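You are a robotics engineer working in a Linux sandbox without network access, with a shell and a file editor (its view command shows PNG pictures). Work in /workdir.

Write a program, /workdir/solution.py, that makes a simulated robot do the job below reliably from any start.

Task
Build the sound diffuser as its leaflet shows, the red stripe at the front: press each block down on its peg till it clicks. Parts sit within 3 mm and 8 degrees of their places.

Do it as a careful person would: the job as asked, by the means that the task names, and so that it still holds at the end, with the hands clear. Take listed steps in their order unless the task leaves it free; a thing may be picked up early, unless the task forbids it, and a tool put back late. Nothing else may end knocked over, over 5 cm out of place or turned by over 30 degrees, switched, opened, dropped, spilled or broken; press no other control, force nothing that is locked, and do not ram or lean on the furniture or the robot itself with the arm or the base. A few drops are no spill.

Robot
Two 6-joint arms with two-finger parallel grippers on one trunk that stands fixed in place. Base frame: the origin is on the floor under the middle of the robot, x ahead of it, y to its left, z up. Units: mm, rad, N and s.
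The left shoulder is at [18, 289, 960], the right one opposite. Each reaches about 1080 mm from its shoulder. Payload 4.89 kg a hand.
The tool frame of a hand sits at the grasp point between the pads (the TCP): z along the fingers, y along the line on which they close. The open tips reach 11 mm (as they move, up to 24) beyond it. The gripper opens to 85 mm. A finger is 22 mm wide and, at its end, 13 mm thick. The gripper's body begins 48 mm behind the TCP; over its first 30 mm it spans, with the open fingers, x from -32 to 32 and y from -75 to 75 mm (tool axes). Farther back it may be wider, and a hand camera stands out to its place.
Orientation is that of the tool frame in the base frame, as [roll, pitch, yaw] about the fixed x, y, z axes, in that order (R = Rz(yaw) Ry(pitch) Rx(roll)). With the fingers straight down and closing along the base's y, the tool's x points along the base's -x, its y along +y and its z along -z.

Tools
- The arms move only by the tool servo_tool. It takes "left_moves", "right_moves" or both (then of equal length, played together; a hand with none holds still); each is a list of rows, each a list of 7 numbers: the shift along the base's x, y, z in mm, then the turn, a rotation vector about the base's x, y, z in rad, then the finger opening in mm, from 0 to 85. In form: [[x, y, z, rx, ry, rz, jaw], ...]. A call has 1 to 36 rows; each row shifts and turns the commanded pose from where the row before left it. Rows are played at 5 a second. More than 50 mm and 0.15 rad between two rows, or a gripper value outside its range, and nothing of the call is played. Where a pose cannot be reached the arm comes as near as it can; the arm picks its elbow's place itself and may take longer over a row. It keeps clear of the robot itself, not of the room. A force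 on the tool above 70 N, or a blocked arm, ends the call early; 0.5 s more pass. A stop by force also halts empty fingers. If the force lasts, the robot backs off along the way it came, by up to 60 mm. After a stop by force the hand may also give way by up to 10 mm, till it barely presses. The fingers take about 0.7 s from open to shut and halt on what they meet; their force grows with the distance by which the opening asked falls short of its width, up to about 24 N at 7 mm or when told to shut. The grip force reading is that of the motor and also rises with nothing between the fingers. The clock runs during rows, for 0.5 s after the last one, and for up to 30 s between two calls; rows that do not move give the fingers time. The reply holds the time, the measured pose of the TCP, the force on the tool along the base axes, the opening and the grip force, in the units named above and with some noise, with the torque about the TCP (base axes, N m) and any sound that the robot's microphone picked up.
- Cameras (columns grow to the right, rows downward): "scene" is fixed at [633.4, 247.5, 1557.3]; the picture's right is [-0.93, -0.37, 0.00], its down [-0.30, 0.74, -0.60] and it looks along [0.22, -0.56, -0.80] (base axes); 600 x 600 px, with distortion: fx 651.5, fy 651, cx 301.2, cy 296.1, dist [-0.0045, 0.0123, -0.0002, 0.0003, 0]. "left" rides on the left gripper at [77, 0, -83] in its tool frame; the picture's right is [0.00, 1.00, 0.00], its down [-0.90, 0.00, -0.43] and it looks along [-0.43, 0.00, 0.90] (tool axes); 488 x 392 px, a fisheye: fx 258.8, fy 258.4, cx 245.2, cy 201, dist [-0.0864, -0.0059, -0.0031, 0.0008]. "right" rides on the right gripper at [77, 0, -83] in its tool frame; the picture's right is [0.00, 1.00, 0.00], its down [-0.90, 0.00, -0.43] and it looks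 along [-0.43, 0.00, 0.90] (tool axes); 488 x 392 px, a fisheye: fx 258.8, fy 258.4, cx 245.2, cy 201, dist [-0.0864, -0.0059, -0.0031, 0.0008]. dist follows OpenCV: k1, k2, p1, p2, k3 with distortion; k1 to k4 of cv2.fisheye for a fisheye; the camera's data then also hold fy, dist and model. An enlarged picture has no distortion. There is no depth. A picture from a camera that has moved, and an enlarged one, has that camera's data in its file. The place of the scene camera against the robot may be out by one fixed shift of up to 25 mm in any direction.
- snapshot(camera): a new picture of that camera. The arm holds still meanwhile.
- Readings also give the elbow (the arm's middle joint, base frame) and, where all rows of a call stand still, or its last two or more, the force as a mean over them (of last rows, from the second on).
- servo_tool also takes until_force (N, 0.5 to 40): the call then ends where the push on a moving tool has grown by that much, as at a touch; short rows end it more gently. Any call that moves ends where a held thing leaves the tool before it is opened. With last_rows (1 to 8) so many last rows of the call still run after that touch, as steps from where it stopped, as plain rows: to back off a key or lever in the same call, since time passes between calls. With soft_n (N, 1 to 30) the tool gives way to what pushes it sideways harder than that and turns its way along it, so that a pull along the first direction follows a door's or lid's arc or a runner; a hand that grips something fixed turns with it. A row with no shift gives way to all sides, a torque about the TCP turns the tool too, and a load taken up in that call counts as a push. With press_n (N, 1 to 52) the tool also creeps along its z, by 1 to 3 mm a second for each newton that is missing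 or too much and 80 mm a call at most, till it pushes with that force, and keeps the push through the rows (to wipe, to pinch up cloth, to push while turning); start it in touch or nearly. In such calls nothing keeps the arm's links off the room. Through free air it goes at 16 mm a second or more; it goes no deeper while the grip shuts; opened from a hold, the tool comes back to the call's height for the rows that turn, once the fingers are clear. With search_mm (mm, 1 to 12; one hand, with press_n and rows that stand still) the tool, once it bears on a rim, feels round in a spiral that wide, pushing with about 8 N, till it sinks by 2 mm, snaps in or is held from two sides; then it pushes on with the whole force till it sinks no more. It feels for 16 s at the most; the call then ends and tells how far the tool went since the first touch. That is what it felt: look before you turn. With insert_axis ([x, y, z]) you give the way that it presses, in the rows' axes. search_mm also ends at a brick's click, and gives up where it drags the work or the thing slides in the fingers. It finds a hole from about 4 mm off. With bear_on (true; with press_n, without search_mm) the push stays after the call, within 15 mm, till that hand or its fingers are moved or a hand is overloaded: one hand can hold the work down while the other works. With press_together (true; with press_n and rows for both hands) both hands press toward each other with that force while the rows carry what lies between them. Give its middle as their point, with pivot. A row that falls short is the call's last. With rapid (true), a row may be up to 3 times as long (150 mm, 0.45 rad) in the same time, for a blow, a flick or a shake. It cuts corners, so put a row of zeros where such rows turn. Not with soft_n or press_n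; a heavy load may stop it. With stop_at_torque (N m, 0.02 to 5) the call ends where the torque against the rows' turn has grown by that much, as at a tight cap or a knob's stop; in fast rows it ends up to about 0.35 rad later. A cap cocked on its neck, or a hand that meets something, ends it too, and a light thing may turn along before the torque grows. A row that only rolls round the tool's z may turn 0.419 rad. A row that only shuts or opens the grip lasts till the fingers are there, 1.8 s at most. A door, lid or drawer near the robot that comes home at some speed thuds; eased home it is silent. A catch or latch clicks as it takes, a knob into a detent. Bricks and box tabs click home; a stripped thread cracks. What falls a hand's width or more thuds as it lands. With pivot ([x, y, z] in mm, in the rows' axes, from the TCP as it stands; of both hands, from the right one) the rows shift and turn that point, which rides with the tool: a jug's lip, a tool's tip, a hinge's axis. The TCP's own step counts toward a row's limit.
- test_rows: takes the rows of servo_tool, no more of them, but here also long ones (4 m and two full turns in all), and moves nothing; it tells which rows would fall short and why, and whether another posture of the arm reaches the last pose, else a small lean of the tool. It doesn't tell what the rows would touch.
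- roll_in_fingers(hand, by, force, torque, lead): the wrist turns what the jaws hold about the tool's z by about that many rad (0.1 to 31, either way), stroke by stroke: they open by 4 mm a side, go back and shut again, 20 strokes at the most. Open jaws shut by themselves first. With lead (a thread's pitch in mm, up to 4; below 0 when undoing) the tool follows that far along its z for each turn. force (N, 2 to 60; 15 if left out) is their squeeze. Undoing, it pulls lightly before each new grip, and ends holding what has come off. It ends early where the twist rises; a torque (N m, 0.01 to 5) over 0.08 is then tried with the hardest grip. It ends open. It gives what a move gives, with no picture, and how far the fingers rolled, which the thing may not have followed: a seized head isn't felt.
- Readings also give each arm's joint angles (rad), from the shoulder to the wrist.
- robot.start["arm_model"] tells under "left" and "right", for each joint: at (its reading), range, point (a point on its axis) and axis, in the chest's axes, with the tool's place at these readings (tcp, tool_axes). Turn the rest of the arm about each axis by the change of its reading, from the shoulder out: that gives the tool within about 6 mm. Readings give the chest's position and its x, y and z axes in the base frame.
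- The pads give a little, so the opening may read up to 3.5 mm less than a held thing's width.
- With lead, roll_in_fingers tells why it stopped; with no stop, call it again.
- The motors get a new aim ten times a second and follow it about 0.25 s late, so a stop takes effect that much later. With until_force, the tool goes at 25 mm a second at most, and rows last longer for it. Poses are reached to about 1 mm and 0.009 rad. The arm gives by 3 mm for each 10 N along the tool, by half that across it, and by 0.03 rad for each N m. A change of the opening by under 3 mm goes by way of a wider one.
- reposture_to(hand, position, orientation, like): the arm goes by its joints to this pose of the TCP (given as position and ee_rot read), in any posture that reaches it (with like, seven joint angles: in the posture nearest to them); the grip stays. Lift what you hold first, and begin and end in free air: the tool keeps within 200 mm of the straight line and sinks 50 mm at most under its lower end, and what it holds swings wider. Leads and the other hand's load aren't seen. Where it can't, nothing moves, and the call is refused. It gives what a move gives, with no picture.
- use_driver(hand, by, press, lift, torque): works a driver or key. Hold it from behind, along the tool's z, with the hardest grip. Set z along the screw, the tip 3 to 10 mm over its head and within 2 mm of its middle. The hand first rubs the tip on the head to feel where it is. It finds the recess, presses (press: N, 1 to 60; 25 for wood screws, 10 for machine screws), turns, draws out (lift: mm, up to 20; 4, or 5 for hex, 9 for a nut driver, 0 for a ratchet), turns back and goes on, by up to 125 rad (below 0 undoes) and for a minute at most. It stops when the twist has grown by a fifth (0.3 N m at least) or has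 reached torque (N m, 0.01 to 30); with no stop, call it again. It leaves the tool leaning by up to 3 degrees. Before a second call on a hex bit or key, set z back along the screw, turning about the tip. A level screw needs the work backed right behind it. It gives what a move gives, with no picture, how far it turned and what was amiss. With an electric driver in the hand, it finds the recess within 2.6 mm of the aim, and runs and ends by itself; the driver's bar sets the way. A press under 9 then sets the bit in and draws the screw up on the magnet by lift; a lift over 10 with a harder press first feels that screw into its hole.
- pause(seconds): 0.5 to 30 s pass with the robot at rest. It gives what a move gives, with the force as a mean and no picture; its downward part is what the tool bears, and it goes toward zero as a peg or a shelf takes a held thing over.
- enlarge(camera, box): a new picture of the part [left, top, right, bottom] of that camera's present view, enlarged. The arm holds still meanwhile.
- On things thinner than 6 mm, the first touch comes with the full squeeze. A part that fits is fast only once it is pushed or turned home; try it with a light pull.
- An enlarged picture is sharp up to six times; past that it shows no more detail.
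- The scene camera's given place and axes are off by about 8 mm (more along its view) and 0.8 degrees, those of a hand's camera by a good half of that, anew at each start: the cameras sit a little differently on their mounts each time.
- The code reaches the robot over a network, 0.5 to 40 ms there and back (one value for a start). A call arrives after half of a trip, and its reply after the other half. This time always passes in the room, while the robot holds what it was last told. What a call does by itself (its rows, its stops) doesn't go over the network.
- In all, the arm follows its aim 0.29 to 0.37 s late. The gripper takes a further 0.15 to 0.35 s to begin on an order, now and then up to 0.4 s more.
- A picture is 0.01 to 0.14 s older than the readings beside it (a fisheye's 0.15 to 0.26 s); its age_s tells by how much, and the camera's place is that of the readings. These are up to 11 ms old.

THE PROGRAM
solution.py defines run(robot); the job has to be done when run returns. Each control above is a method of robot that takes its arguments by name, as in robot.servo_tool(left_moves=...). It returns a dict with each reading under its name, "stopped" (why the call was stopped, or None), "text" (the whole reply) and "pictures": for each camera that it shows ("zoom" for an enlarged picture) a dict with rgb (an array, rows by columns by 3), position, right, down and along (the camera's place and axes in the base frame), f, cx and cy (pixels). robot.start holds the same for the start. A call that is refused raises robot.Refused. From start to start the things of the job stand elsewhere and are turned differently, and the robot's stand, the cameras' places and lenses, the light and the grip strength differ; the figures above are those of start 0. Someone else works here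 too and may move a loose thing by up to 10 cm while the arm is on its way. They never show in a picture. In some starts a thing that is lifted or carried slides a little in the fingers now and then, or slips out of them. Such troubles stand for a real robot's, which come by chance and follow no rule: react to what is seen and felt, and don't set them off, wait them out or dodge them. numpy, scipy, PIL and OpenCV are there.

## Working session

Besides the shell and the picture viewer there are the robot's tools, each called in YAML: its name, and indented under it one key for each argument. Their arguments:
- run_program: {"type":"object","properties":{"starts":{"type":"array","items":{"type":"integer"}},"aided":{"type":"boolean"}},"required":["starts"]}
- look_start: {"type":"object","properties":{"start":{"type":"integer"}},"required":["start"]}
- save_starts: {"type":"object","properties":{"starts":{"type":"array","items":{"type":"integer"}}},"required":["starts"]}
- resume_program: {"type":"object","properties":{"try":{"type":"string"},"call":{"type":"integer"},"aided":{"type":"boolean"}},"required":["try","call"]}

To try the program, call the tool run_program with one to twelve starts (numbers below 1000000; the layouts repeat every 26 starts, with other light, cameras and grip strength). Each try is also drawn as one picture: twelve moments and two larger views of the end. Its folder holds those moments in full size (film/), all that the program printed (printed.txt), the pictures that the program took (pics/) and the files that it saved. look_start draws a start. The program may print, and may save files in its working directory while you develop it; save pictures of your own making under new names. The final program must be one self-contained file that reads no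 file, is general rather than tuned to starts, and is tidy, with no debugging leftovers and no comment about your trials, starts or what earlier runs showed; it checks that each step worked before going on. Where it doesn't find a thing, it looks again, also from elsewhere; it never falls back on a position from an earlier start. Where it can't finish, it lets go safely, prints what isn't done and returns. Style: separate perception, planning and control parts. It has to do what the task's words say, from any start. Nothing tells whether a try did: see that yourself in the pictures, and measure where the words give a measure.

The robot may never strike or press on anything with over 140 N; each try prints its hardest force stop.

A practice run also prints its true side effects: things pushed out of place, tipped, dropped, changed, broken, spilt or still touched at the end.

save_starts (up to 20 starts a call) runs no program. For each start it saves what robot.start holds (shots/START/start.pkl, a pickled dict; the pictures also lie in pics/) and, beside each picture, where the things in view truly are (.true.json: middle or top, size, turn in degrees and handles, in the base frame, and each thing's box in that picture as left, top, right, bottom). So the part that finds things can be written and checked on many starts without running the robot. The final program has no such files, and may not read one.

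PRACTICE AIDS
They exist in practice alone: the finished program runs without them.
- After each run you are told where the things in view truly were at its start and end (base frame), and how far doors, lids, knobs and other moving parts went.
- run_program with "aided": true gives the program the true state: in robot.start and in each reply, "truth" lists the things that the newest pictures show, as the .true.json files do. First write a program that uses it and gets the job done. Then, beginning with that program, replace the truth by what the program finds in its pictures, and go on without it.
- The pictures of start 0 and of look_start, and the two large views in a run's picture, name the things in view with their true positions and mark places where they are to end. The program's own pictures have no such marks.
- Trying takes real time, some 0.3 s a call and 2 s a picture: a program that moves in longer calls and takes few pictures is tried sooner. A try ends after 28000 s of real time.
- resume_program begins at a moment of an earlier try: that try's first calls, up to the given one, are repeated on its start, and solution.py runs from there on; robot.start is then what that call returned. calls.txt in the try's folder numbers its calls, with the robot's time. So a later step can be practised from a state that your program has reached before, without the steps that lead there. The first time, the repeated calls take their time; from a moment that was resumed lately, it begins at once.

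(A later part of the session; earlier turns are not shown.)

View /workdir/runs/031_start1016/film.png

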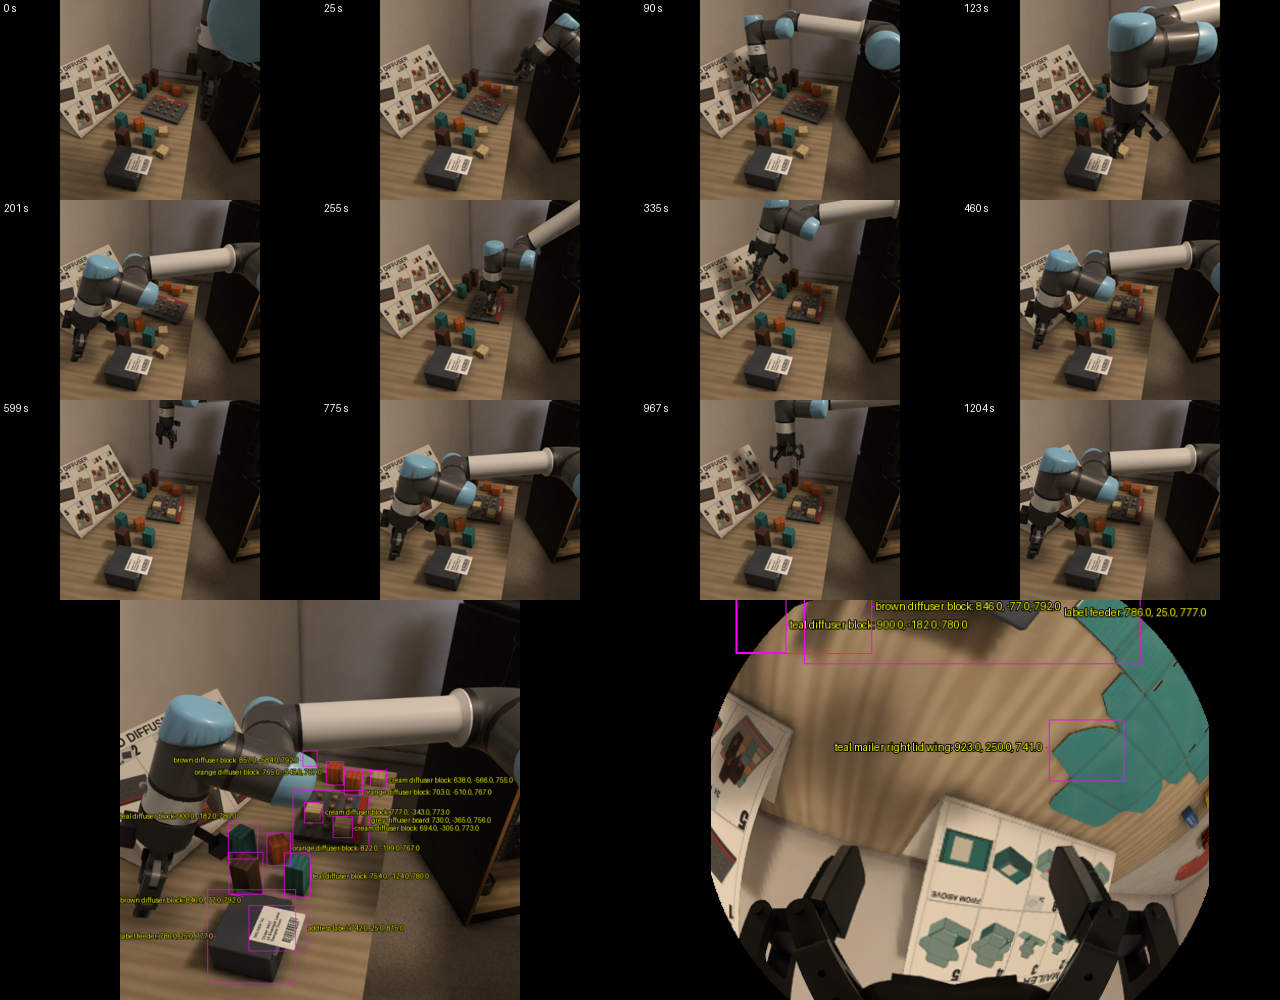

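View /workdir/runs/031_start1014/film.png

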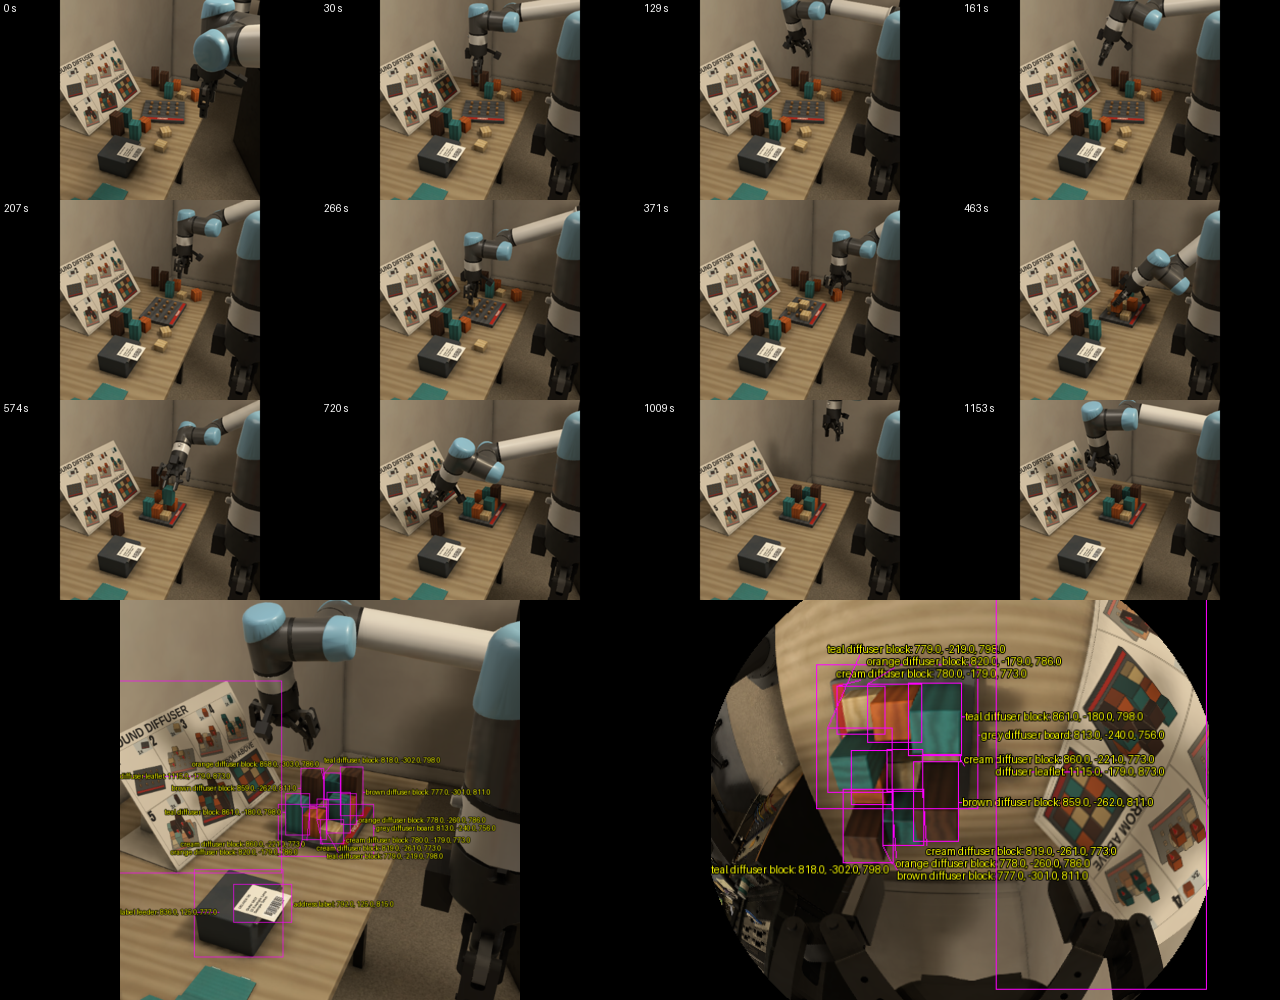

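```bash
cd /workdir && cat src/44_find.py
```

```text
CELL = 3.0
WORK_AREA = np.stack(np.meshgrid(np.arange(480, 1200, CELL), np.arange(-750, 300, CELL), indexing="ij"), -1)
ON_TABLE = np.array([4.0, 4.0, 0.0, 0.0, 0.0, 0.08])
ANYHOW = np.array([4.0, 4.0, 4.0, 0.15, 0.15, 0.15])
BETWEEN_PADS = np.array([3.0, 1.0, 3.0, 0.01, 0.03, 0.01])


def at_height(places, height):
    return np.concatenate([places, np.full_like(places[..., :1], height)], -1)


def paint_map(views, height, names):
    """For each cell of a level plane, the share of the views that show one of the paints there."""
    points = at_height(WORK_AREA, height)
    seen = np.array([view.sees(points) for view in views])
    shown = np.array([lookup(view.likeness(*names), view.project(points)) for view in views])
    return (shown * seen).sum(0) / np.maximum(seen.sum(0), 1)


def cream_map(views, height):
    """Cream has the table's own tint, so it is mapped by its brightness."""
    points = at_height(WORK_AREA, height)
    seen = np.array([view.sees(points) for view in views])
    light = np.array([view.paints(points)[..., 2] for view in views]).clip(-0.4, 0.9)
    wooden = paint_map(views, height, SHADES["cream"])
    return 2 * wooden * (light * seen).sum(0) / np.maximum(seen.sum(0), 1)


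def rectangles(image, size, yaws, floor, most):
    """Places and turns at which a rectangle of this size stands out best from its rim in a map."""
    cells = int(np.hypot(*size) / 2 / CELL) + 4
    offsets = (np.indices((2 * cells + 1,) * 2).transpose(1, 2, 0) - cells) * CELL
    fits = []
    for yaw in yaws:
        excess = (np.abs(offsets @ turn_z(yaw)[:2, :2]) - np.asarray(size) / 2).max(-1)
        inner, rim = excess < -1, (excess > 1) & (excess < 9)
        fits.append(cv2.filter2D(image.astype(np.float32), -1, inner / inner.sum() - rim / rim.sum()))
    best, turns, found = np.max(fits, 0), yaws[np.argmax(fits, 0)], []
    while best.max() > floor and len(found) < most:
        cell = np.unravel_index(best.argmax(), best.shape)
        found.append((WORK_AREA[cell], turns[cell]))
        best[np.linalg.norm(WORK_AREA - WORK_AREA[cell], axis=-1) < 30] = floor
    return found


def table_paint(views):
    """The table's paint, which fills most of the middle of the survey's pictures."""
    return np.median(np.vstack([view.paint[40:200:4, 120:370:4].reshape(-1, 3) for view in views]), 0)


def find_table(views):
    """The table's height, from the level on which the views agree about the red stripe."""
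    def agreement(table):
        points = at_height(WORK_AREA[::2, ::2], table + PLATE[2])
        red = np.array([lookup(view.likeness("red"), view.project(points)) for view in views])
        return (red.sum(0) ** 2).sum() / (red ** 2).sum().clip(1)

    rough = max(np.arange(640.0, 850.0, 12.0), key=agreement)
    return max(rough + np.arange(-8.0, 9.0, 2.0), key=agreement)


def track(thing, views, screens, reach=8.0, reach_angle=0.1):
    """Fits a thing that rests within reach of where it was, and tells how well it matches."""
    grain = max(reach / 7, 1.0)
    steps = grid_of((reach, grain), (reach, grain), 0, 0, 0, (reach_angle, reach_angle / 5))
    thing = refine(search(thing, views, screens, steps, grain), views, screens, ON_TABLE)
    return thing, Match.of(thing, views, screens)


def best_of(guesses, views, screens, reach=14.0, reach_angle=0.08):
    """The guess that the views bear out best, fitted, or None."""
    guesses.sort(key=lambda guess: -paint_share(guess, views, screens))
    tries = [track(guess, views, screens, reach, reach_angle) for guess in guesses[:2]]
    thing, match = max(tries, key=lambda fit: fit[1].merit, default=(None, None))
    return thing if thing and match.paint > 0.5 and match.edges > 0.4 else None


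def red_bands(views, height, length, width):
    """Frames on the red bands of this size that lie at this height, each both ways round."""
    bands = rectangles(paint_map(views, height, ("red",)), (length, width), np.arange(0, np.pi, 0.04), 0.08, 6)
    return [flat_pose(*place, height, yaw + side) for place, yaw in bands for side in (0, np.pi)]


def find_board(views, table, built, screens=()):
    bands = red_bands(views, table + PLATE[2], STRIPE_LENGTH, STRIPE_WIDTH)
    return best_of([Board(band @ flat_pose(0, -STRIPE_Y, 0, 0), built) for band in bands], views, screens)


def relocate_board(scene, views):
    """The scene's board as the views show it, where it was or elsewhere; or None."""
    screens = scene.fixtures + scene.loose
    board, match = track(scene.board, views, screens)
    log("  relocate", match)
    return board if match.sure else find_board(views, scene.board.table, scene.board.built, scene.fixtures)


def find_leaflet(views, table, screens):
    stripe = Leaflet(flat_pose(0, 0, 0, 0)).drawn([0, STRIPE_Y, 0])
    bands = red_bands(views, table + stripe[2], STRIPE_LENGTH * PANEL_SCALE, STRIPE_WIDTH * PANEL_SCALE)
    return best_of([Leaflet(band @ flat_pose(*-stripe, 0)) for band in bands], views, screens)


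def find_feeder(views, table, screens):
    tops = rectangles(paint_map(views, table + FEEDER[2], ("grey", "white")), FEEDER[:2],
                      np.arange(9) * np.pi / 18, 0.15, 4)
    guesses = [Feeder(flat_pose(*place, table + FEEDER[2] / 2, yaw), FEEDER / 2) for place, yaw in tops]
    return best_of(guesses, views, screens, 24.0, 0.2)


def read_pattern(leaflet, views, screens):
    """The colour that the leaflet gives each peg, or None if the views leave any doubt."""
    shown = []
    for peg in PEGS:
        points = leaflet.drawn([Board.peg_place(peg) + (x, y, 0) for x in (-9, 0, 9) for y in (-9, 0, 9)])
        samples = np.vstack([view.paints(points[view.sees(points, screens)]) for view in views])
        if len(samples) < 6:
            return None
        shown.append(np.median(samples, 0))
    colours = list(BLOCK_HEIGHT)
    shown, known = np.array(shown), np.array([PAINTS[colour] for colour in colours])
    gaps = ((shown - shown.mean(0))[:, None] - (known - known.mean(0))) / PAINT_SPREAD
    read = [colours[index] for index in np.linalg.norm(gaps, axis=-1).argmin(1)]
    even = all(read.count(colour) * len(colours) == len(PEGS) for colour in colours)
    return dict(zip(PEGS, read)) if even else None


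def calibrate(board, views, survey):
    """Fits the camera's mount and the board's pose together to close views and the survey's."""
    spread = np.array([8.0, 8.0, 8.0, 0.0, 0.0, 0.05, 5.0, 5.0, 5.0, 0.008, 0.008, 0.008])
    steps = grid_of((21, 3), (21, 3), (24, 6), 0, 0, (0.05, 0.025))
    sightings = []
    for view in views:
        alone = search(board, [view], [], steps, 3.0)
        alone = refine(alone, [view], [], np.array([4, 4, 6, 0.01, 0.01, 0.03]), windows=(5, 4, 3, 2))
        sightings.append(view.project(alone.plate().corners()))
    camera, mount = views[0].camera, views[0].camera.mount

    def adopt(step):
        camera.mount = mount.nudged(step[6:] * spread[6:])
        return board.posed(board.pose.nudged(step[:6] * spread[:6]))

    def misses(step):
        corners = adopt(step).plate().corners()
        return np.concatenate([step] + [(view.project(corners) - seen).ravel() / 2
                                        for view, seen in zip(views, sightings)])

    rough = adopt(least_squares(misses, np.zeros(12), loss="soft_l1").x)
    return refine(rough, views + survey, [], spread[:6], spread[6:], windows=(4, 3, 3, 2.2, 2.2, 1.8, 1.5, 1.5))


def resting_guesses(views, colour, table):
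    """Blocks of a colour, standing or lying, wherever the views hint at one."""
    for tilt in (0.0, np.pi / 2):
        model = Block.at(colour).resting(UP * table, 0.0, tilt)
        size = 2 * np.abs(model.pose.R[:2]) @ model.half
        image = cream_map(views, model.top) if colour == "cream" else paint_map(views, model.top, SHADES[colour])
        for place, yaw in rectangles(image, size, np.arange(18 if tilt else 9) * np.pi / 18, 0.12, 12):
            yield model.resting(np.append(place, table), yaw, tilt)


def add_resting_blocks(scene, views):
    """Adds to the scene the blocks on the table that the views show clearly; gives the doubtful ones."""
    doubtful = []
    for colour in reversed(scene.lacking()):
        for guess in resting_guesses(views, colour, scene.board.table):
            if guess.overlaps(scene.solids(), 8.0) or paint_share(guess, views, scene.solids()) < 0.35:
                continue
            block, match = track(guess, views, scene.solids(), 10.0, 0.25)
            if match.clear and scene.has_room_for(block):
                log("   ", block.colour, block.pose.p, "%.0f" % block.pose.R[2, 2], match)
                scene.loose.append(block)
            elif match.edges > 0.45:
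                doubtful.append(block)
            if not scene.lacks(colour):
                break
    return doubtful


def confirm_blocks(scene, views):
    """Keeps in the scene only those loose blocks that the views show where they were."""
    fits = [track(block, views, scene.without(block).solids(), 5.0, 0.1) for block in scene.loose]
    scene.loose = [block for block, match in fits if match.clear]


def socket_sign(block, views, screens):
    """Above zero if the block's socket end shows a dark middle, below if it is plain, zero if out of sight."""
    face = np.array(list(itertools.product(np.linspace(-15, 15, 11), np.linspace(-15, 15, 11), [-block.half[2]])))
    inner, rim = np.abs(face[:, :2]).max(1) < 7, np.abs(face[:, :2]).max(1) > 10
    points, outward, depths, weights = block.pose.apply(face), -block.pose.R[:, 2], [], []
    for view in views:
        seen, light = view.sees(points, [block, *screens]), view.paints(points)[:, 2]
        facing = unit(view.eye.p - points.mean(0)) @ outward
        if facing > 0.25 and seen[inner].all() and seen[rim].mean() > 0.6:
            depths.append(np.percentile(light[rim & seen], 20) - np.percentile(light[inner], 15))
            weights.append(facing * np.ptp(view.project(points), axis=0).prod())
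    return np.average(depths, weights=weights) - 0.06 - 0.1 * max(outward[2], 0.0) if depths else 0.0


def oriented(block, views, screens):
    """The block, end for end if the views show that its socket is at the other end."""
    log("    socket", block.colour, *("%.2f" % socket_sign(end, views, screens) for end in (block, block.flipped())))
    return max((block, block.flipped()), key=lambda end: socket_sign(end, views, screens))


def stray_signs(view, colour, scene):
    """For each pixel, how much it speaks for or against a block that the scene does not have."""
    alike = [block for block in scene.blocks() if block.colour == colour]
    if colour == "cream":
        telling = view.cover(scene.solids(), -1.0) * (1 - view.cover(alike + scene.board.free_pegs()))
    else:
        telling = 1 - view.cover(alike + scene.fixtures)
    like = view.likeness(*SHADES[colour])
    signs = like * (0.15 + 0.85 * telling) - (1 - like) * (1 - 0.7 * view.cover(scene.blocks()))
    return (signs * view.clear).astype(np.float32)


def stray_volume(points, views, colour, scene):
    """The views' signs of a stray block, added up at points in the room."""
    total = sum(lookup(stray_signs(view, colour, scene), view.project(points)) for view in views)
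    for box in scene.solids():
        total[box.distance(points) < -1] = -len(views)
    return np.where(points[..., 2] < scene.board.table, -len(views), total)


def stray_places(views, colour, scene):
    """The likeliest places of a block that lies on or against something."""
    heights = scene.board.table + np.arange(3.0, 150.0, 2 * CELL)
    points = np.stack([at_height(WORK_AREA[::2, ::2], height) for height in heights], 2)
    total = stray_volume(points, views, colour, scene).clip(0)
    total = uniform_filter(total, 5) - uniform_filter(total, (15, 15, 5))
    places = []
    while len(places) < 3 and total.max() > 0.04 * len(views):
        log("    place", colour, points[np.unravel_index(total.argmax(), total.shape)], "%.2f" % (total.max() / len(views)))
        places.append(points[np.unravel_index(total.argmax(), total.shape)])
        total[np.linalg.norm(points - places[-1], axis=-1) < 70] = -np.inf
    return places


def fit_stray(place, views, colour, scene):
    """The best fit of a block in any attitude near a place, with its match."""
    ticks = np.arange(-96.0, 97.0, CELL)
    total = stray_volume(place + np.stack(np.meshgrid(ticks, ticks, ticks, indexing="ij"), -1), views, colour, scene)
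    model, random, fits = Block.at(colour), np.random.default_rng(0), []
    body = np.vstack([model.skin(10) * 0.92, model.skin(20) * 0.5])

    def filling(shifts, turns):
        cells = (body @ turns.as_matrix().transpose(0, 2, 1) + shifts[:, None] - ticks[0]) / CELL
        return total[tuple(np.rint(cells).astype(int).clip(0, len(ticks) - 1).T)].sum(0)

    for _ in range(10):
        shifts, turns = random.normal(0, 12, (300, 3)), Rotation.from_quat(random.normal(size=(300, 4)))
        for spread in np.geomspace(8.0, 1.0, 8):
            best = filling(shifts, turns).argmax()
            shifts = shifts[best] + random.normal(0, spread, (300, 3))
            turns = Rotation.from_rotvec(random.normal(0, spread / 30, (300, 3))) * turns[best]
        best = filling(shifts, turns).argmax()
        fits.append(settle(model.posed(Pose(place + shifts[best], turns[best].as_matrix())), views, scene.solids()))
    return max(fits, key=lambda fit: fit[1].merit)


def settle(block, views, screens):
    """Fits a block that may be off in all six freedoms, and tells how well it matches."""
    for window in (6.0, 4.0, 2.5):
        block = refine(block, views, screens, ANYHOW, windows=(window, window, 0.6 * window))
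    return block, Match.of(block, views, screens)


def suspects(doubtful, views, colour, scene):
    """Blocks that may be the missing ones of a colour, the likeliest first and none inside another."""
    fits = [track(block, views, scene.solids(), 10.0, 0.2) for block in doubtful if block.colour == colour]
    fits += [fit_stray(place, views, colour, scene) for place in stray_places(views, colour, scene)]
    found = []
    for block, match in sorted(fits, key=lambda fit: -fit[1].merit):
        log("    suspect", block.colour, block.pose.p, "%.2f" % block.pose.R[2, 2], match)
        if match.plausible and match.sight > 60 and not block.overlaps(found + scene.solids(), 7.0):
            found.append(block)
    return found


def fit_closely(block, views, scene):
    """The best fit of a suspected block to close views: at rest on the table if it can be, else anyhow."""
    place, lying = np.append(block.pose.p[:2], scene.board.table), abs(block.pose.R[2, 2]) < 0.7
    level = block.pose.R[:, 2 if lying else np.argmin(np.abs(block.pose.R[2, :2]))]
    resting = block.resting(place, np.arctan2(level[1], level[0]), np.pi / 2 if lying else 0.0)
    fits = [track(resting, views, scene.solids(), 10.0, 0.2)]
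    if fits[0][1].edges < 0.85:
        fits += [settle(block, views, scene.solids()), fit_stray(block.pose.p, views, block.colour, scene)]
    return max(fits, key=lambda fit: fit[1].merit + 0.04 * (fit is fits[0]))


def track_held(block, view, screens):
    """Fits the block in the hand, which may have slid or turned between the pads."""
    screens = screens + [Box(view.tool @ box.pose, box.half + 2.3) for box in finger_boxes(BLOCK_WIDTH)]
    best = None
    for reach, swing in ((1, 0.0), (12, 0.0), (12, 0.3)):
        steps = grid_of((reach, 1), (1, 1), (reach, 1), 0, swing and (swing, 0.025), 0)
        fit = search(block, [view], screens, steps, 1.0, block.pose.R)
        for _ in range(2):
            fit = refine(fit, [view], screens, BETWEEN_PADS, windows=(2, 1.5, 1, 0.7), axes=block.pose.R)
        match = Match.of(fit, [view], screens)
        if best is None or match.edges > best[1].edges + 0.05:
            best = fit, match
    return best
```

```bash
cd /workdir && cat src/65_scout.py
```

```text
class Pilot:
    """Takes the hand where it is to go, and notices when its load is lost."""

    def __init__(self, arm, planner):
        self.arm, self.planner, self.scene = arm, planner, planner.scene

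    @property
    def held(self):
        return self.scene.load.carried_by(self.arm.pose)

    def move(self, poses, step=40.0, **options):
        """Moves straight through the poses; true if nothing stopped the hand."""
        free = self.arm.follow(poses, step, **options)
        if self.scene.load and self.arm.empty_handed:
            self.scene.load = None
            raise Trouble("a block slipped out of the fingers")
        return free

    def rise(self, height, step=40.0, **options):
        return self.move([self.arm.aim.raised(height)], step, **options)

    def get_clear(self):
        """Draws the empty hand up from among the blocks."""
        if self.scene.board and not self.scene.load:
            self.move([backed_off(self.arm.aim, 25.0)], 8.0, settle=False)
            self.move([self.planner.aloft(self.arm.aim)], settle=False)

    def try_to_go(self, pose):
        """Goes to a pose, or as far above it as there is something near; false if there is no way."""
        way = self.planner.way(self.arm.aim, pose, self.arm.jaw) if self.scene.board else [pose]
        if way and not self.move(way):
            raise Trouble("the arm was stopped on its way")
        return bool(way)

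    def go(self, pose):
        if not self.try_to_go(pose):
            raise Trouble("there is no free way for the arm")


# A survey's station is a bearing and radius from the shoulder, and the hand's turn and lean.
SURVEYS = [[(bearing, 720, 0.0, 0.0) for bearing in (-0.1, 0.21, 0.52)]
           + [(bearing, 870, 0.0, 0.35) for bearing in (0.52, 0.21, -0.1)],
           [(bearing, 760, 1.2, 0.0) for bearing in (-0.25, 0.05, 0.35)]
           + [(bearing, 760, -1.2, 0.0) for bearing in (0.7, 0.4, 0.1)]]
SURVEY_HEIGHT = 1000.0
# A close look's station is the hand's turn and lean, and the camera's distance.
ROUND_BOARD = [(0.0, 0.6, 330), (1.2, 0.0, 280), (0.0, 0.0, 280), (-1.2, 0.0, 280)]
ROUND_BLOCK = [(1.8, 0.3, 240), (0.0, 0.45, 250), (-1.8, 0.3, 240)]
BEFORE_LEAFLET = [(0.3, 0.6, 330), (-0.3, 0.6, 330)]


class Scout:
    """Looks about with the hand camera and keeps the scene up to date."""

    def __init__(self, pilot):
        self.pilot, self.arm, self.planner, self.scene = pilot, pilot.arm, pilot.planner, pilot.scene
        self.surveys = itertools.cycle(SURVEYS)
        self.fresh = False  # whether the blocks have only just been surveyed

    def look(self, at=None):
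        load = [self.scene.load] if self.scene.load else []
        return self.arm.look(finger_boxes(self.arm.opening) + BODY_BOXES + load, at)

    def survey(self, stations):
        self.arm.jaw = WIDE_OPEN
        poses = [Pose(self.arm.kinematics.polar(bearing, radius, SURVEY_HEIGHT), hand_axes(bearing + turned, lean))
                 for bearing, radius, turned, lean in stations]
        views = [self.look() for pose in poses if self.pilot.try_to_go(pose)]
        if not views:
            raise Trouble("there is no place to look from")
        return views

    def look_round(self, points, stations):
        """Enlarged views of the points, from those of the stations that the hand can get to."""
        poses = [self.planner.viewpoint(points.mean(0), *station) for station in stations]
        return [self.look(points) for pose in poses if self.pilot.try_to_go(pose)]

    def explore(self):
        """Finds everything for the first time and reads the leaflet.  Each call looks from other places."""
        scene = self.scene
        views = self.survey(next(self.surveys))
        self.arm.camera.table_paint = table_paint(views)
        self.measure_board(views)
        table, screens = scene.board.table, scene.board.solids()
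        leaflet, feeder = find_leaflet(views, table, screens), find_feeder(views, table, screens)
        if not leaflet:
            raise Trouble("the leaflet is not to be seen")
        scene.fixtures = leaflet.solids() + ([feeder.with_label()] if feeder else [])
        self.take_stock(views)
        resting = scene.loose + [scene.board.plate()] + ([feeder] if feeder else [])
        scene.tabletop = cv2.convexHull(np.vstack([box.corners()[:, :2] for box in resting]).astype(np.float32))
        panel = leaflet.drawn(CORNERS * PLATE * [0.6, 0.6, 0.0])
        scene.pattern = (read_pattern(leaflet, views, scene.loose)
                         or read_pattern(leaflet, self.look_round(panel, BEFORE_LEAFLET), scene.loose))
        log("found", len(scene.loose), feeder and feeder.pose.p, leaflet.pose.p, scene.pattern == PATTERN)
        if not scene.pattern:
            raise Trouble("the leaflet cannot be read")

    def measure_board(self, views):
        """Finds the board, and fits the camera's mount to close views of it."""
        scene, camera, mount = self.scene, self.arm.camera, self.arm.camera.mount
        scene.board = find_board(views, find_table(views), {})
        close = self.look_round(scene.board.plate().corners(12), ROUND_BOARD) if scene.board else []
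        board = calibrate(scene.board, close, views) if len(close) > 2 else None
        log("board", board and (board.pose.p, np.degrees(board.pose.yaw), camera.mount.p, Match.of(board, close, [])))
        if not board or not Match.of(board, close, []).sure:
            camera.mount = mount
            raise Trouble("the board is not to be seen")
        scene.board = board

    def take_stock(self, views=None):
        """Finds out where the board and the blocks are now, with a second survey if one is not enough."""
        scene, views = self.scene, views or self.survey(SURVEYS[0])
        board = relocate_board(scene, views) or relocate_board(scene, self.survey(SURVEYS[1]))
        if not board:
            raise Trouble("the board is not to be seen")
        scene.board = board
        confirm_blocks(scene, views)
        self.find_blocks(views)
        if scene.lacking():
            more = self.survey(SURVEYS[1])
            self.find_blocks(more)
            views = views + more
        for index, block in enumerate(scene.loose):
            close = [] if block.upright else self.look_round(block.corners(15), ROUND_BLOCK)
            scene.loose[index] = oriented(block, views + close, scene.without(block).solids())
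        self.fresh = True
        log("stock", len(scene.loose), len(scene.board.built), scene.board.pose.p,
            [(b.colour, b.pose.p, b.pose.R[:, 2]) for b in scene.loose if not scene.stands(b)])

    def find_blocks(self, views):
        """Adds the blocks that the scene lacks, with a closer look at each doubtful one."""
        scene = self.scene
        doubtful = add_resting_blocks(scene, views)
        for colour in scene.lacking():
            for suspect in suspects(doubtful, views, colour, scene)[:4]:
                close = self.look_round(suspect.corners(25), ROUND_BLOCK)
                if close:
                    block, match = fit_closely(suspect, close, scene)
                    log("  close", block.colour, block.pose.p, "%.2f" % block.pose.R[2, 2], len(close), match)
                    if match.sure and match.edges > 0.76 and scene.has_room_for(block):
                        scene.loose.append(block)
                if not scene.lacks(colour):
                    break

    def check_block(self, block, pose):
        """Measures a block from just above it."""
        view = self.look()
        found, match = track(block.posed(pose), [view], self.scene.without(block).solids())
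        log("take", block.colour, found.pose.p, found.pose.p - pose.p, match)
        if not match.plausible:
            raise Trouble("a block is not where it was")
        self.check_others(view, block)
        return found

    def check_others(self, view, *known):
        """Makes sure that the other loose blocks in a view are where they were."""
        others, self.fresh = [] if self.fresh else self.scene.without(*known).loose, False
        log("  others", sorted((m for m in (Match.of(b, [view], self.scene.without(b).solids()) for b in others) if m.sight > 40), key=lambda m: m.edges)[:2])
        if any(Match.of(block, [view], self.scene.without(block).solids()).refuted for block in others):
            raise Trouble("a block has been moved")

    def check_board(self, reach):
        """Measures the board from just above it."""
        scene = self.scene
        board, match = track(scene.board, [self.look()], scene.loose, reach, reach / 100)
        log("  board", board.pose.p - scene.board.pose.p, "%.1f" % (wrap(board.pose.yaw - scene.board.pose.yaw) * 1e3), match)
        if match.edges < 0.55:
            raise Trouble("the board is not where it was")
        scene.board = board

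    def check_load(self):
        """Measures how the block sits in the fingers, if it shows well enough."""
        held = self.pilot.held
        found, match = track_held(held, self.arm.look([], held.corners(7)), self.scene.solids())
        log("  held", (held.pose.inverse() @ found.pose).p, turn_vector(held.pose.R.T @ found.pose.R) * 1e3, match)
        if match.sight >= 30:
            if match.edges < 0.5:
                raise Trouble("a block does not sit in the fingers as it should")
            self.scene.load = found.carried_by(self.arm.pose.inverse())

    def check_work(self):
        """Makes sure that every block that was seated shows on its peg."""
        scene = self.scene
        views = self.look_round(scene.board.plate().corners(40), ROUND_BOARD[1:])
        board, match = track(scene.board, views, scene.fixtures) if views else (None, None)
        if not board or not match.sure:
            raise Trouble("the board is not where it was")
        log("work", match, board.pose.p, "%.1f" % np.degrees(board.pose.yaw), board.pose.p - scene.board.pose.p, "%.1f" % np.degrees(wrap(board.pose.yaw - scene.board.pose.yaw)),
            sorted([Match.of(board.seat(peg, colour), views, board.solids()) for peg, colour in board.built.items()], key=lambda m: m.edges)[:2])
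        seated = {peg: colour for peg, colour in board.built.items()
                  if not Match.of(board.seat(peg, colour), views, board.solids()).refuted}
        scene.board = Board(board.pose, seated)
        if len(seated) < len(board.built):
            raise Trouble("a block has left its peg")
```

```bash
cd /workdir && cat tools/dev.py; cat src/40_view.py; cat src/90_rec.py; ls runs/031_start1016/pics | grep -v json | head -50 | tr '\n' ' '; cat runs/031_start1016/pics/004_right.json
```

```text
import sys,glob,pickle,time,numpy as np,cv2,os
sys.path.insert(0,'/workdir/tools')
from mont import mont
np.set_printoptions(suppress=True,precision=2,linewidth=200)
def log(*a): pass
for f in sorted(glob.glob('/workdir/src/[1-8]*.py')): exec(compile(open(f).read(),f,'exec'),globals())
def tool_of(r,side='right'): return Pose(np.array(r[side+'_position'],float),Rotation.from_euler('xyz',r[side+'_ee_rot']).as_matrix())
def load(d):
    s,calls=pickle.load(open(d+'/rec.pkl','rb')); last=s
    pic=s['pictures']['right']; A=np.c_[pic['right'],pic['down'],pic['along']]
    cam=Camera(Pose(CAMERA_PLACE,Rotation.from_matrix(tool_of(s).R.T@A).as_matrix())); V=[]
    for i,(n,kw,r) in enumerate(calls):
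        if isinstance(r,str): continue
        if 'right_position' in r: last=r
        if n in('snapshot','enlarge') and kw['camera']=='right':
            v=View(list(r['pictures'].values())[0],cam,tool_of(last),finger_boxes(last['right_opening'])+BODY_BOXES); v.call=i+1; v.truth=r.get('truth'); V.append(v)
    return s,calls,cam,V
def true_things(s,calls=()):
    T={}
    for t in s['truth']+[t for c in calls[-1:] for t in c[2].get('truth',[]) if 'leaflet' in t['name']]: T[(t['name'],tuple(t['centre']))]=t
    T=list(T.values()); b=[t for t in T if 'board' in t['name']][0]
    board=Board(flat_pose(*b['centre'][:2],758,np.radians(b['yaw'])))
    blocks=[Block.at(t['name'].split()[0],flat_pose(*t['centre'][:2],740+t['size'][2]/2,np.radians(t['yaw']))) for t in T if 'block' in t['name']]
    return board,blocks,T
def draw(v,pts_list,scale=2):
    im=cv2.resize(v.rgb[...,::-1].astype('uint8'),None,fx=scale,fy=scale,interpolation=cv2.INTER_CUBIC)
    for P,col in pts_list:
        if len(P):
            for u in v.project(P): cv2.circle(im,tuple(np.round((u+.5)*scale-.5).astype(int)),1,col,-1)
    return im

Match.__repr__=lambda m:'M(%.2f %.2f %d)'%(m.edges,m.paint,m.sight)
def calibrated(d):
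    s,calls,cam,V=load(d); p,R,cam.table_paint,bp,bR=pickle.load(open(d+'/cal.pkl','rb')); cam.mount=Pose(p,R)
    return s,calls,cam,V,Board(Pose(bp,bR))

PATTERN=dict(zip(PEGS,[{'c':'cream','t':'teal','o':'orange','b':'brown'}[c] for c in 'ctobobcttcbo']))
def true_scene(n):
    import json
    s=pickle.load(open(f'/workdir/shots/{n}/start.pkl','rb'))
    s['truth']=[t for f in glob.glob(f'/workdir/shots/{n}/pics/*.true.json') for t in json.load(open(f))['things']]
    b,blocks,T=true_things(s); fx=[]; s['T']=T
    for t in T:
        if t['name']=='diffuser leaflet': fx+=Leaflet(flat_pose(*t['centre'][:2],740,np.radians(t['yaw']))@flat_pose(127,-96.5,0,0)).solids()
        if 'feeder' in t['name']: fx.append(Feeder(flat_pose(*t['centre'],0),FEEDER/2).with_label())
    if len(fx)==1: fx+=Leaflet(flat_pose(max(max(k.pose.p[0] for k in blocks)+45,b.plate().corners()[:,0].max()+30),b.pose.p[1]-110,740,-np.pi/2)).solids()
    hull=cv2.convexHull(np.vstack([k.corners()[:,:2] for k in blocks+[b.plate(),fx[0]]]).astype('f'))
    return Kinematics(s['arm_model']['right'],np.array(s['chest position'])),Scene(b,blocks,fx,PATTERN,hull)
import types
_mod=types.ModuleType('sol'); sys.modules['sol']=_mod
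for _n,_c in list(globals().items()):
    if isinstance(_c,type): setattr(_mod,_n,_c)
def state(d,call): return pickle.loads(pickle.load(open(d+'/states.pkl','rb'))[call])
def views_of(d):
    s,calls,cam,V=load(d); c=state(d,len(calls))[1]['camera']; cam.mount,cam.table_paint=c.mount,c.table_paint
    return s,calls,{v.call:v for v in V}
def views_before(d,c,n):
    s,calls=pickle.load(open(d+'/rec.pkl','rb')); cam=state(d,c)[1]['camera']; last=s; out=[]
    for i,(name,kw,r) in enumerate(calls[:c]):
        if isinstance(r,str): continue
        if 'right_position' in r: last=r
        if name in('snapshot','enlarge'): out.append((list(r['pictures'].values())[0],last))
    return [View(p,cam,tool_of(l),finger_boxes(l['right_opening'])+BODY_BOXES) for p,l in out[-n:]]
# ======================================================================================
# Perception
# ======================================================================================

# A paint is a surface's redness, blueness and brightness, on log scales, against the table's.
PAINTS = {"table": (0.0, 0.0, 0.0), "shadow": (0.02, -0.02, -0.6), "cream": (-0.01, -0.1, 0.3),
          "orange": (0.35, -0.38, -0.45), "amber": (0.22, -0.22, -0.05), "teal": (-0.48, 0.17, -0.3),
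          "brown": (0.16, -0.02, -0.9), "grey": (-0.05, 0.21, -0.5), "red": (1.0, 0.1, -0.75),
          "white": (-0.05, 0.2, 0.6)}
PAINT_SPREAD = np.array([0.06, 0.13, 0.55])


class Lens:
    """Maps points in a camera's frame to pixels, for a fisheye or an undistorted picture."""
    WIDEST = 1.05

    def __init__(self, picture):
        self.fisheye = picture["dist"] if picture.get("model") == "fisheye" else None
        self.focal = np.array([picture["f"], picture.get("fy", picture["f"])])
        self.size = np.array(picture["rgb"].shape[1::-1])
        # A fisheye's centre is counted from the first pixel's corner, not from its middle.
        self.centre = np.array([picture["cx"], picture["cy"]]) - (0.0 if self.fisheye is None else 0.5)

    def project(self, points):
        side, depth = points[..., :2], points[..., 2:]
        if self.fisheye is None:
            return side / np.maximum(depth, 1.0) * self.focal + self.centre
        radius = np.hypot(side[..., :1], side[..., 1:]) + 1e-9
        angle = np.minimum(np.arctan2(radius, depth), 1.5)
        bent = angle * np.polyval([*self.fisheye[::-1], 1.0], angle ** 2)
        return side * (bent / radius) * self.focal + self.centre

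    def rays(self, pixels):
        side = (pixels - self.centre) / self.focal
        if self.fisheye is not None:
            bent = np.linalg.norm(side, axis=-1, keepdims=True) + 1e-9
            angles = np.linspace(0, 1.4, 500)
            angle = np.interp(bent, angles * np.polyval([*self.fisheye[::-1], 1.0], angles ** 2), angles)
            side = side * np.tan(angle) / bent
        return unit(np.concatenate([side, np.ones_like(side[..., :1])], -1))

    def field(self):
        """A mask of the pixels that show the room."""
        pixels = np.indices(self.size[::-1])[::-1].transpose(1, 2, 0)
        inside = ((pixels > 2) & (pixels < self.size - 3)).all(-1)
        return (inside & (self.rays(pixels)[..., 2] > np.cos(self.WIDEST))).astype(np.uint8)


@dataclass
class Camera:
    """What is known of the hand camera: its pose on the tool and how the table looks in it."""
    mount: Pose
    table_paint: np.ndarray = field(default_factory=lambda: np.zeros(3))


def lookup(image, pixels):
    """Bilinear samples of an image at any array of pixel places."""
    flat = pixels.reshape(-1, 2).astype(np.float32)
    padded = np.pad(flat, ((0, 512 - len(flat) % 512), (0, 0))).reshape(-1, 512, 2)
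    found = cv2.remap(image, padded, None, cv2.INTER_LINEAR, borderMode=cv2.BORDER_REPLICATE)
    return found.reshape(-1, *image.shape[2:])[:len(flat)].reshape(pixels.shape[:-1] + image.shape[2:])


def likeness(paints, *names):
    """How likely it is that measured paints are one of the named ones."""
    known = np.array(list(PAINTS.values())) / PAINT_SPREAD
    gaps = (known ** 2).sum(1, keepdims=True) - 2 * known @ (paints.reshape(-1, 3) / PAINT_SPREAD).T
    odds = np.exp(gaps.min(0) - gaps)
    return (odds[[name in names for name in PAINTS]].sum(0) / odds.sum(0)).reshape(paints.shape[:-1])


class View:
    """A picture of the hand camera, with the tool's pose and the hand's parts to be masked out."""

    def __init__(self, picture, camera, tool, hand):
        self.lens, self.camera, self.tool = Lens(picture), camera, tool
        self.rgb = cv2.GaussianBlur(picture["rgb"].astype(np.float32), (0, 0), 0.7)
        red, green, blue = np.log(self.rgb + 8).transpose(2, 0, 1)
        self.paint = np.dstack([red - green + (blue - green) / 3, blue - green, green])
        self.maps = {}
        self.clear = self.lens.field() * (1 - self.cover([box.carried_by(tool) for box in hand]))

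    @property
    def eye(self):
        return self.tool @ self.camera.mount

    def project(self, points):
        return self.lens.project(self.eye.local(points))

    def cover(self, boxes, margin=2.5):
        """A mask of the pixels that the cuboids take up."""
        mask = np.zeros(self.rgb.shape[:2], np.uint8)
        for box in boxes:
            pixels = np.clip(self.project(Box(box.pose, box.half + margin).skin(15)), -5000, 5000)
            cv2.fillConvexPoly(mask, cv2.convexHull(pixels.astype(np.int32)), 1)
        return mask

    def sees(self, points, screens=()):
        """Which points are in the picture and hidden neither by the hand nor by the screens."""
        seen, eye = lookup(self.clear, self.project(points)) > 0, self.eye.p
        for box in screens:
            seen[seen] = ~box.hides(eye, points[seen], -0.8)
        return seen

    def paints(self, points):
        return lookup(self.paint, self.project(points)) - self.camera.table_paint

    def likeness(self, *names):
        """The picture as a map of the likeness to the named paints."""
        if names not in self.maps:
            self.maps[names] = likeness(self.paint - self.camera.table_paint, *names).astype(np.float32)
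        return self.maps[names]




import pickle as _pickle, time as _time, traceback as _tb, sys as _sys, types as _types, os as _os
_mod = _types.ModuleType("sol"); _sys.modules["sol"] = _mod
for _n, _c in list(globals().items()):
    if isinstance(_c, type) and _c.__module__ == __name__:
        _c.__module__ = "sol"; setattr(_mod, _n, _c)
Match.__repr__ = lambda m: "M(%.2f %.2f %d)" % (m.edges, m.paint, m.sight)
_B, _LOG, _REC, _STATES = [None], [], [None], {}
_init = Builder.__init__


def _init2(self, robot):
    _init(self, robot); _B[0] = self


Builder.__init__ = _init2


PATTERN = dict(zip(PEGS, [{'c': 'cream', 't': 'teal', 'o': 'orange', 'b': 'brown'}[c] for c in 'ctobobcttcbo']))


def _state():
    b = _B[0]
    if b is not None:
        _STATES[len(_REC[0].calls)] = _pickle.dumps(({"scene": b.scene, "in_doubt": b.in_doubt},
                                                     {k: v for k, v in b.arm.__dict__.items() if k not in ("robot", "reading")}))


class _Recorder:
    def __init__(self, robot):
        self._robot, self.start, self.Refused, self.calls = robot, robot.start, robot.Refused, []

    def __getattr__(self, name):
        def call(**kw):
            try:
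                reply = getattr(self._robot, name)(**kw)
            except self.Refused as e:
                self.calls.append((name, kw, str(e)))
                raise
            self.calls.append((name, kw, reply))
            _state()
            return reply
        return call


def resumed(robot, folder, call):
    start, calls = _pickle.load(open("/workdir/runs/%s/rec.pkl" % folder, "rb"))
    own, arm = _pickle.loads(_pickle.load(open("/workdir/runs/%s/states.pkl" % folder, "rb"))[call])
    robot.start, robot.calls = start, calls[:call]
    b = Builder(robot)
    b.scene.__dict__.update(own["scene"].__dict__); b.in_doubt = own["in_doubt"]; b.arm.__dict__.update(arm)
    b.arm.reading = [r for _, _, r in calls[:call] if not isinstance(r, str) and "right_position" in r][-1]
    return b


def log(*a):
    _LOG.append("[%d] " % (len(_REC[0].calls) if _REC[0] else 0) + " ".join(str(x) for x in a))


_run = run


def run(robot):
    np.set_printoptions(suppress=True, precision=2, linewidth=200)
    rec = _REC[0] = _Recorder(robot)
    t0, c0 = _time.time(), _time.process_time()
    try:
        globals().get("experiment", _run)(rec)
    except Exception:
        log(_tb.format_exc())
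        raise
    finally:
        log("real %.0f cpu %.0f" % (_time.time() - t0, _time.process_time() - c0))
        _pickle.dump((rec.start, rec.calls), open("rec.pkl", "wb"))
        _pickle.dump(_STATES, open("states.pkl", "wb"))
        open("log.txt", "w").write("\n".join(_LOG) + "\n")
000_left.png 000_right.png 000_scene.png 004_right.png 006_right.png 008_right.png 011_right.png 013_right.png 016_right.png 019_zoom.png 021_zoom.png 024_zoom.png 026_zoom.png 029_zoom.png 031_zoom.png 034_zoom.png 037_zoom.png 039_zoom.png 042_zoom.png 045_zoom.png 048_right.png 050_right.png 052_right.png 055_right.png 057_right.png 059_right.png 062_zoom.png 064_zoom.png 067_zoom.png 069_zoom.png 072_zoom.png 074_zoom.png 076_zoom.png 079_zoom.png 081_right.png 082_right.png 094_right.png 097_right.png 102_zoom.png 104_zoom.png 105_right.png 108_zoom.png 109_right.png 122_right.png 127_zoom.png 131_zoom.png 132_right.png 134_zoom.png 135_right.png 147_right.png {"position": [698.6, -485.3, 1085.6], "right": [0.1002, 0.995, 0.0038], "down": [0.898, -0.0921, 0.4303], "along": [0.4284, -0.0396, -0.9027], "f": 258.8, "cx": 245.2, "cy": 201.0, "fy": 258.4, "dist": [-0.0864, -0.0059, -0.0031, 0.0008], "model": "fisheye", "age_s": 0.203}
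```

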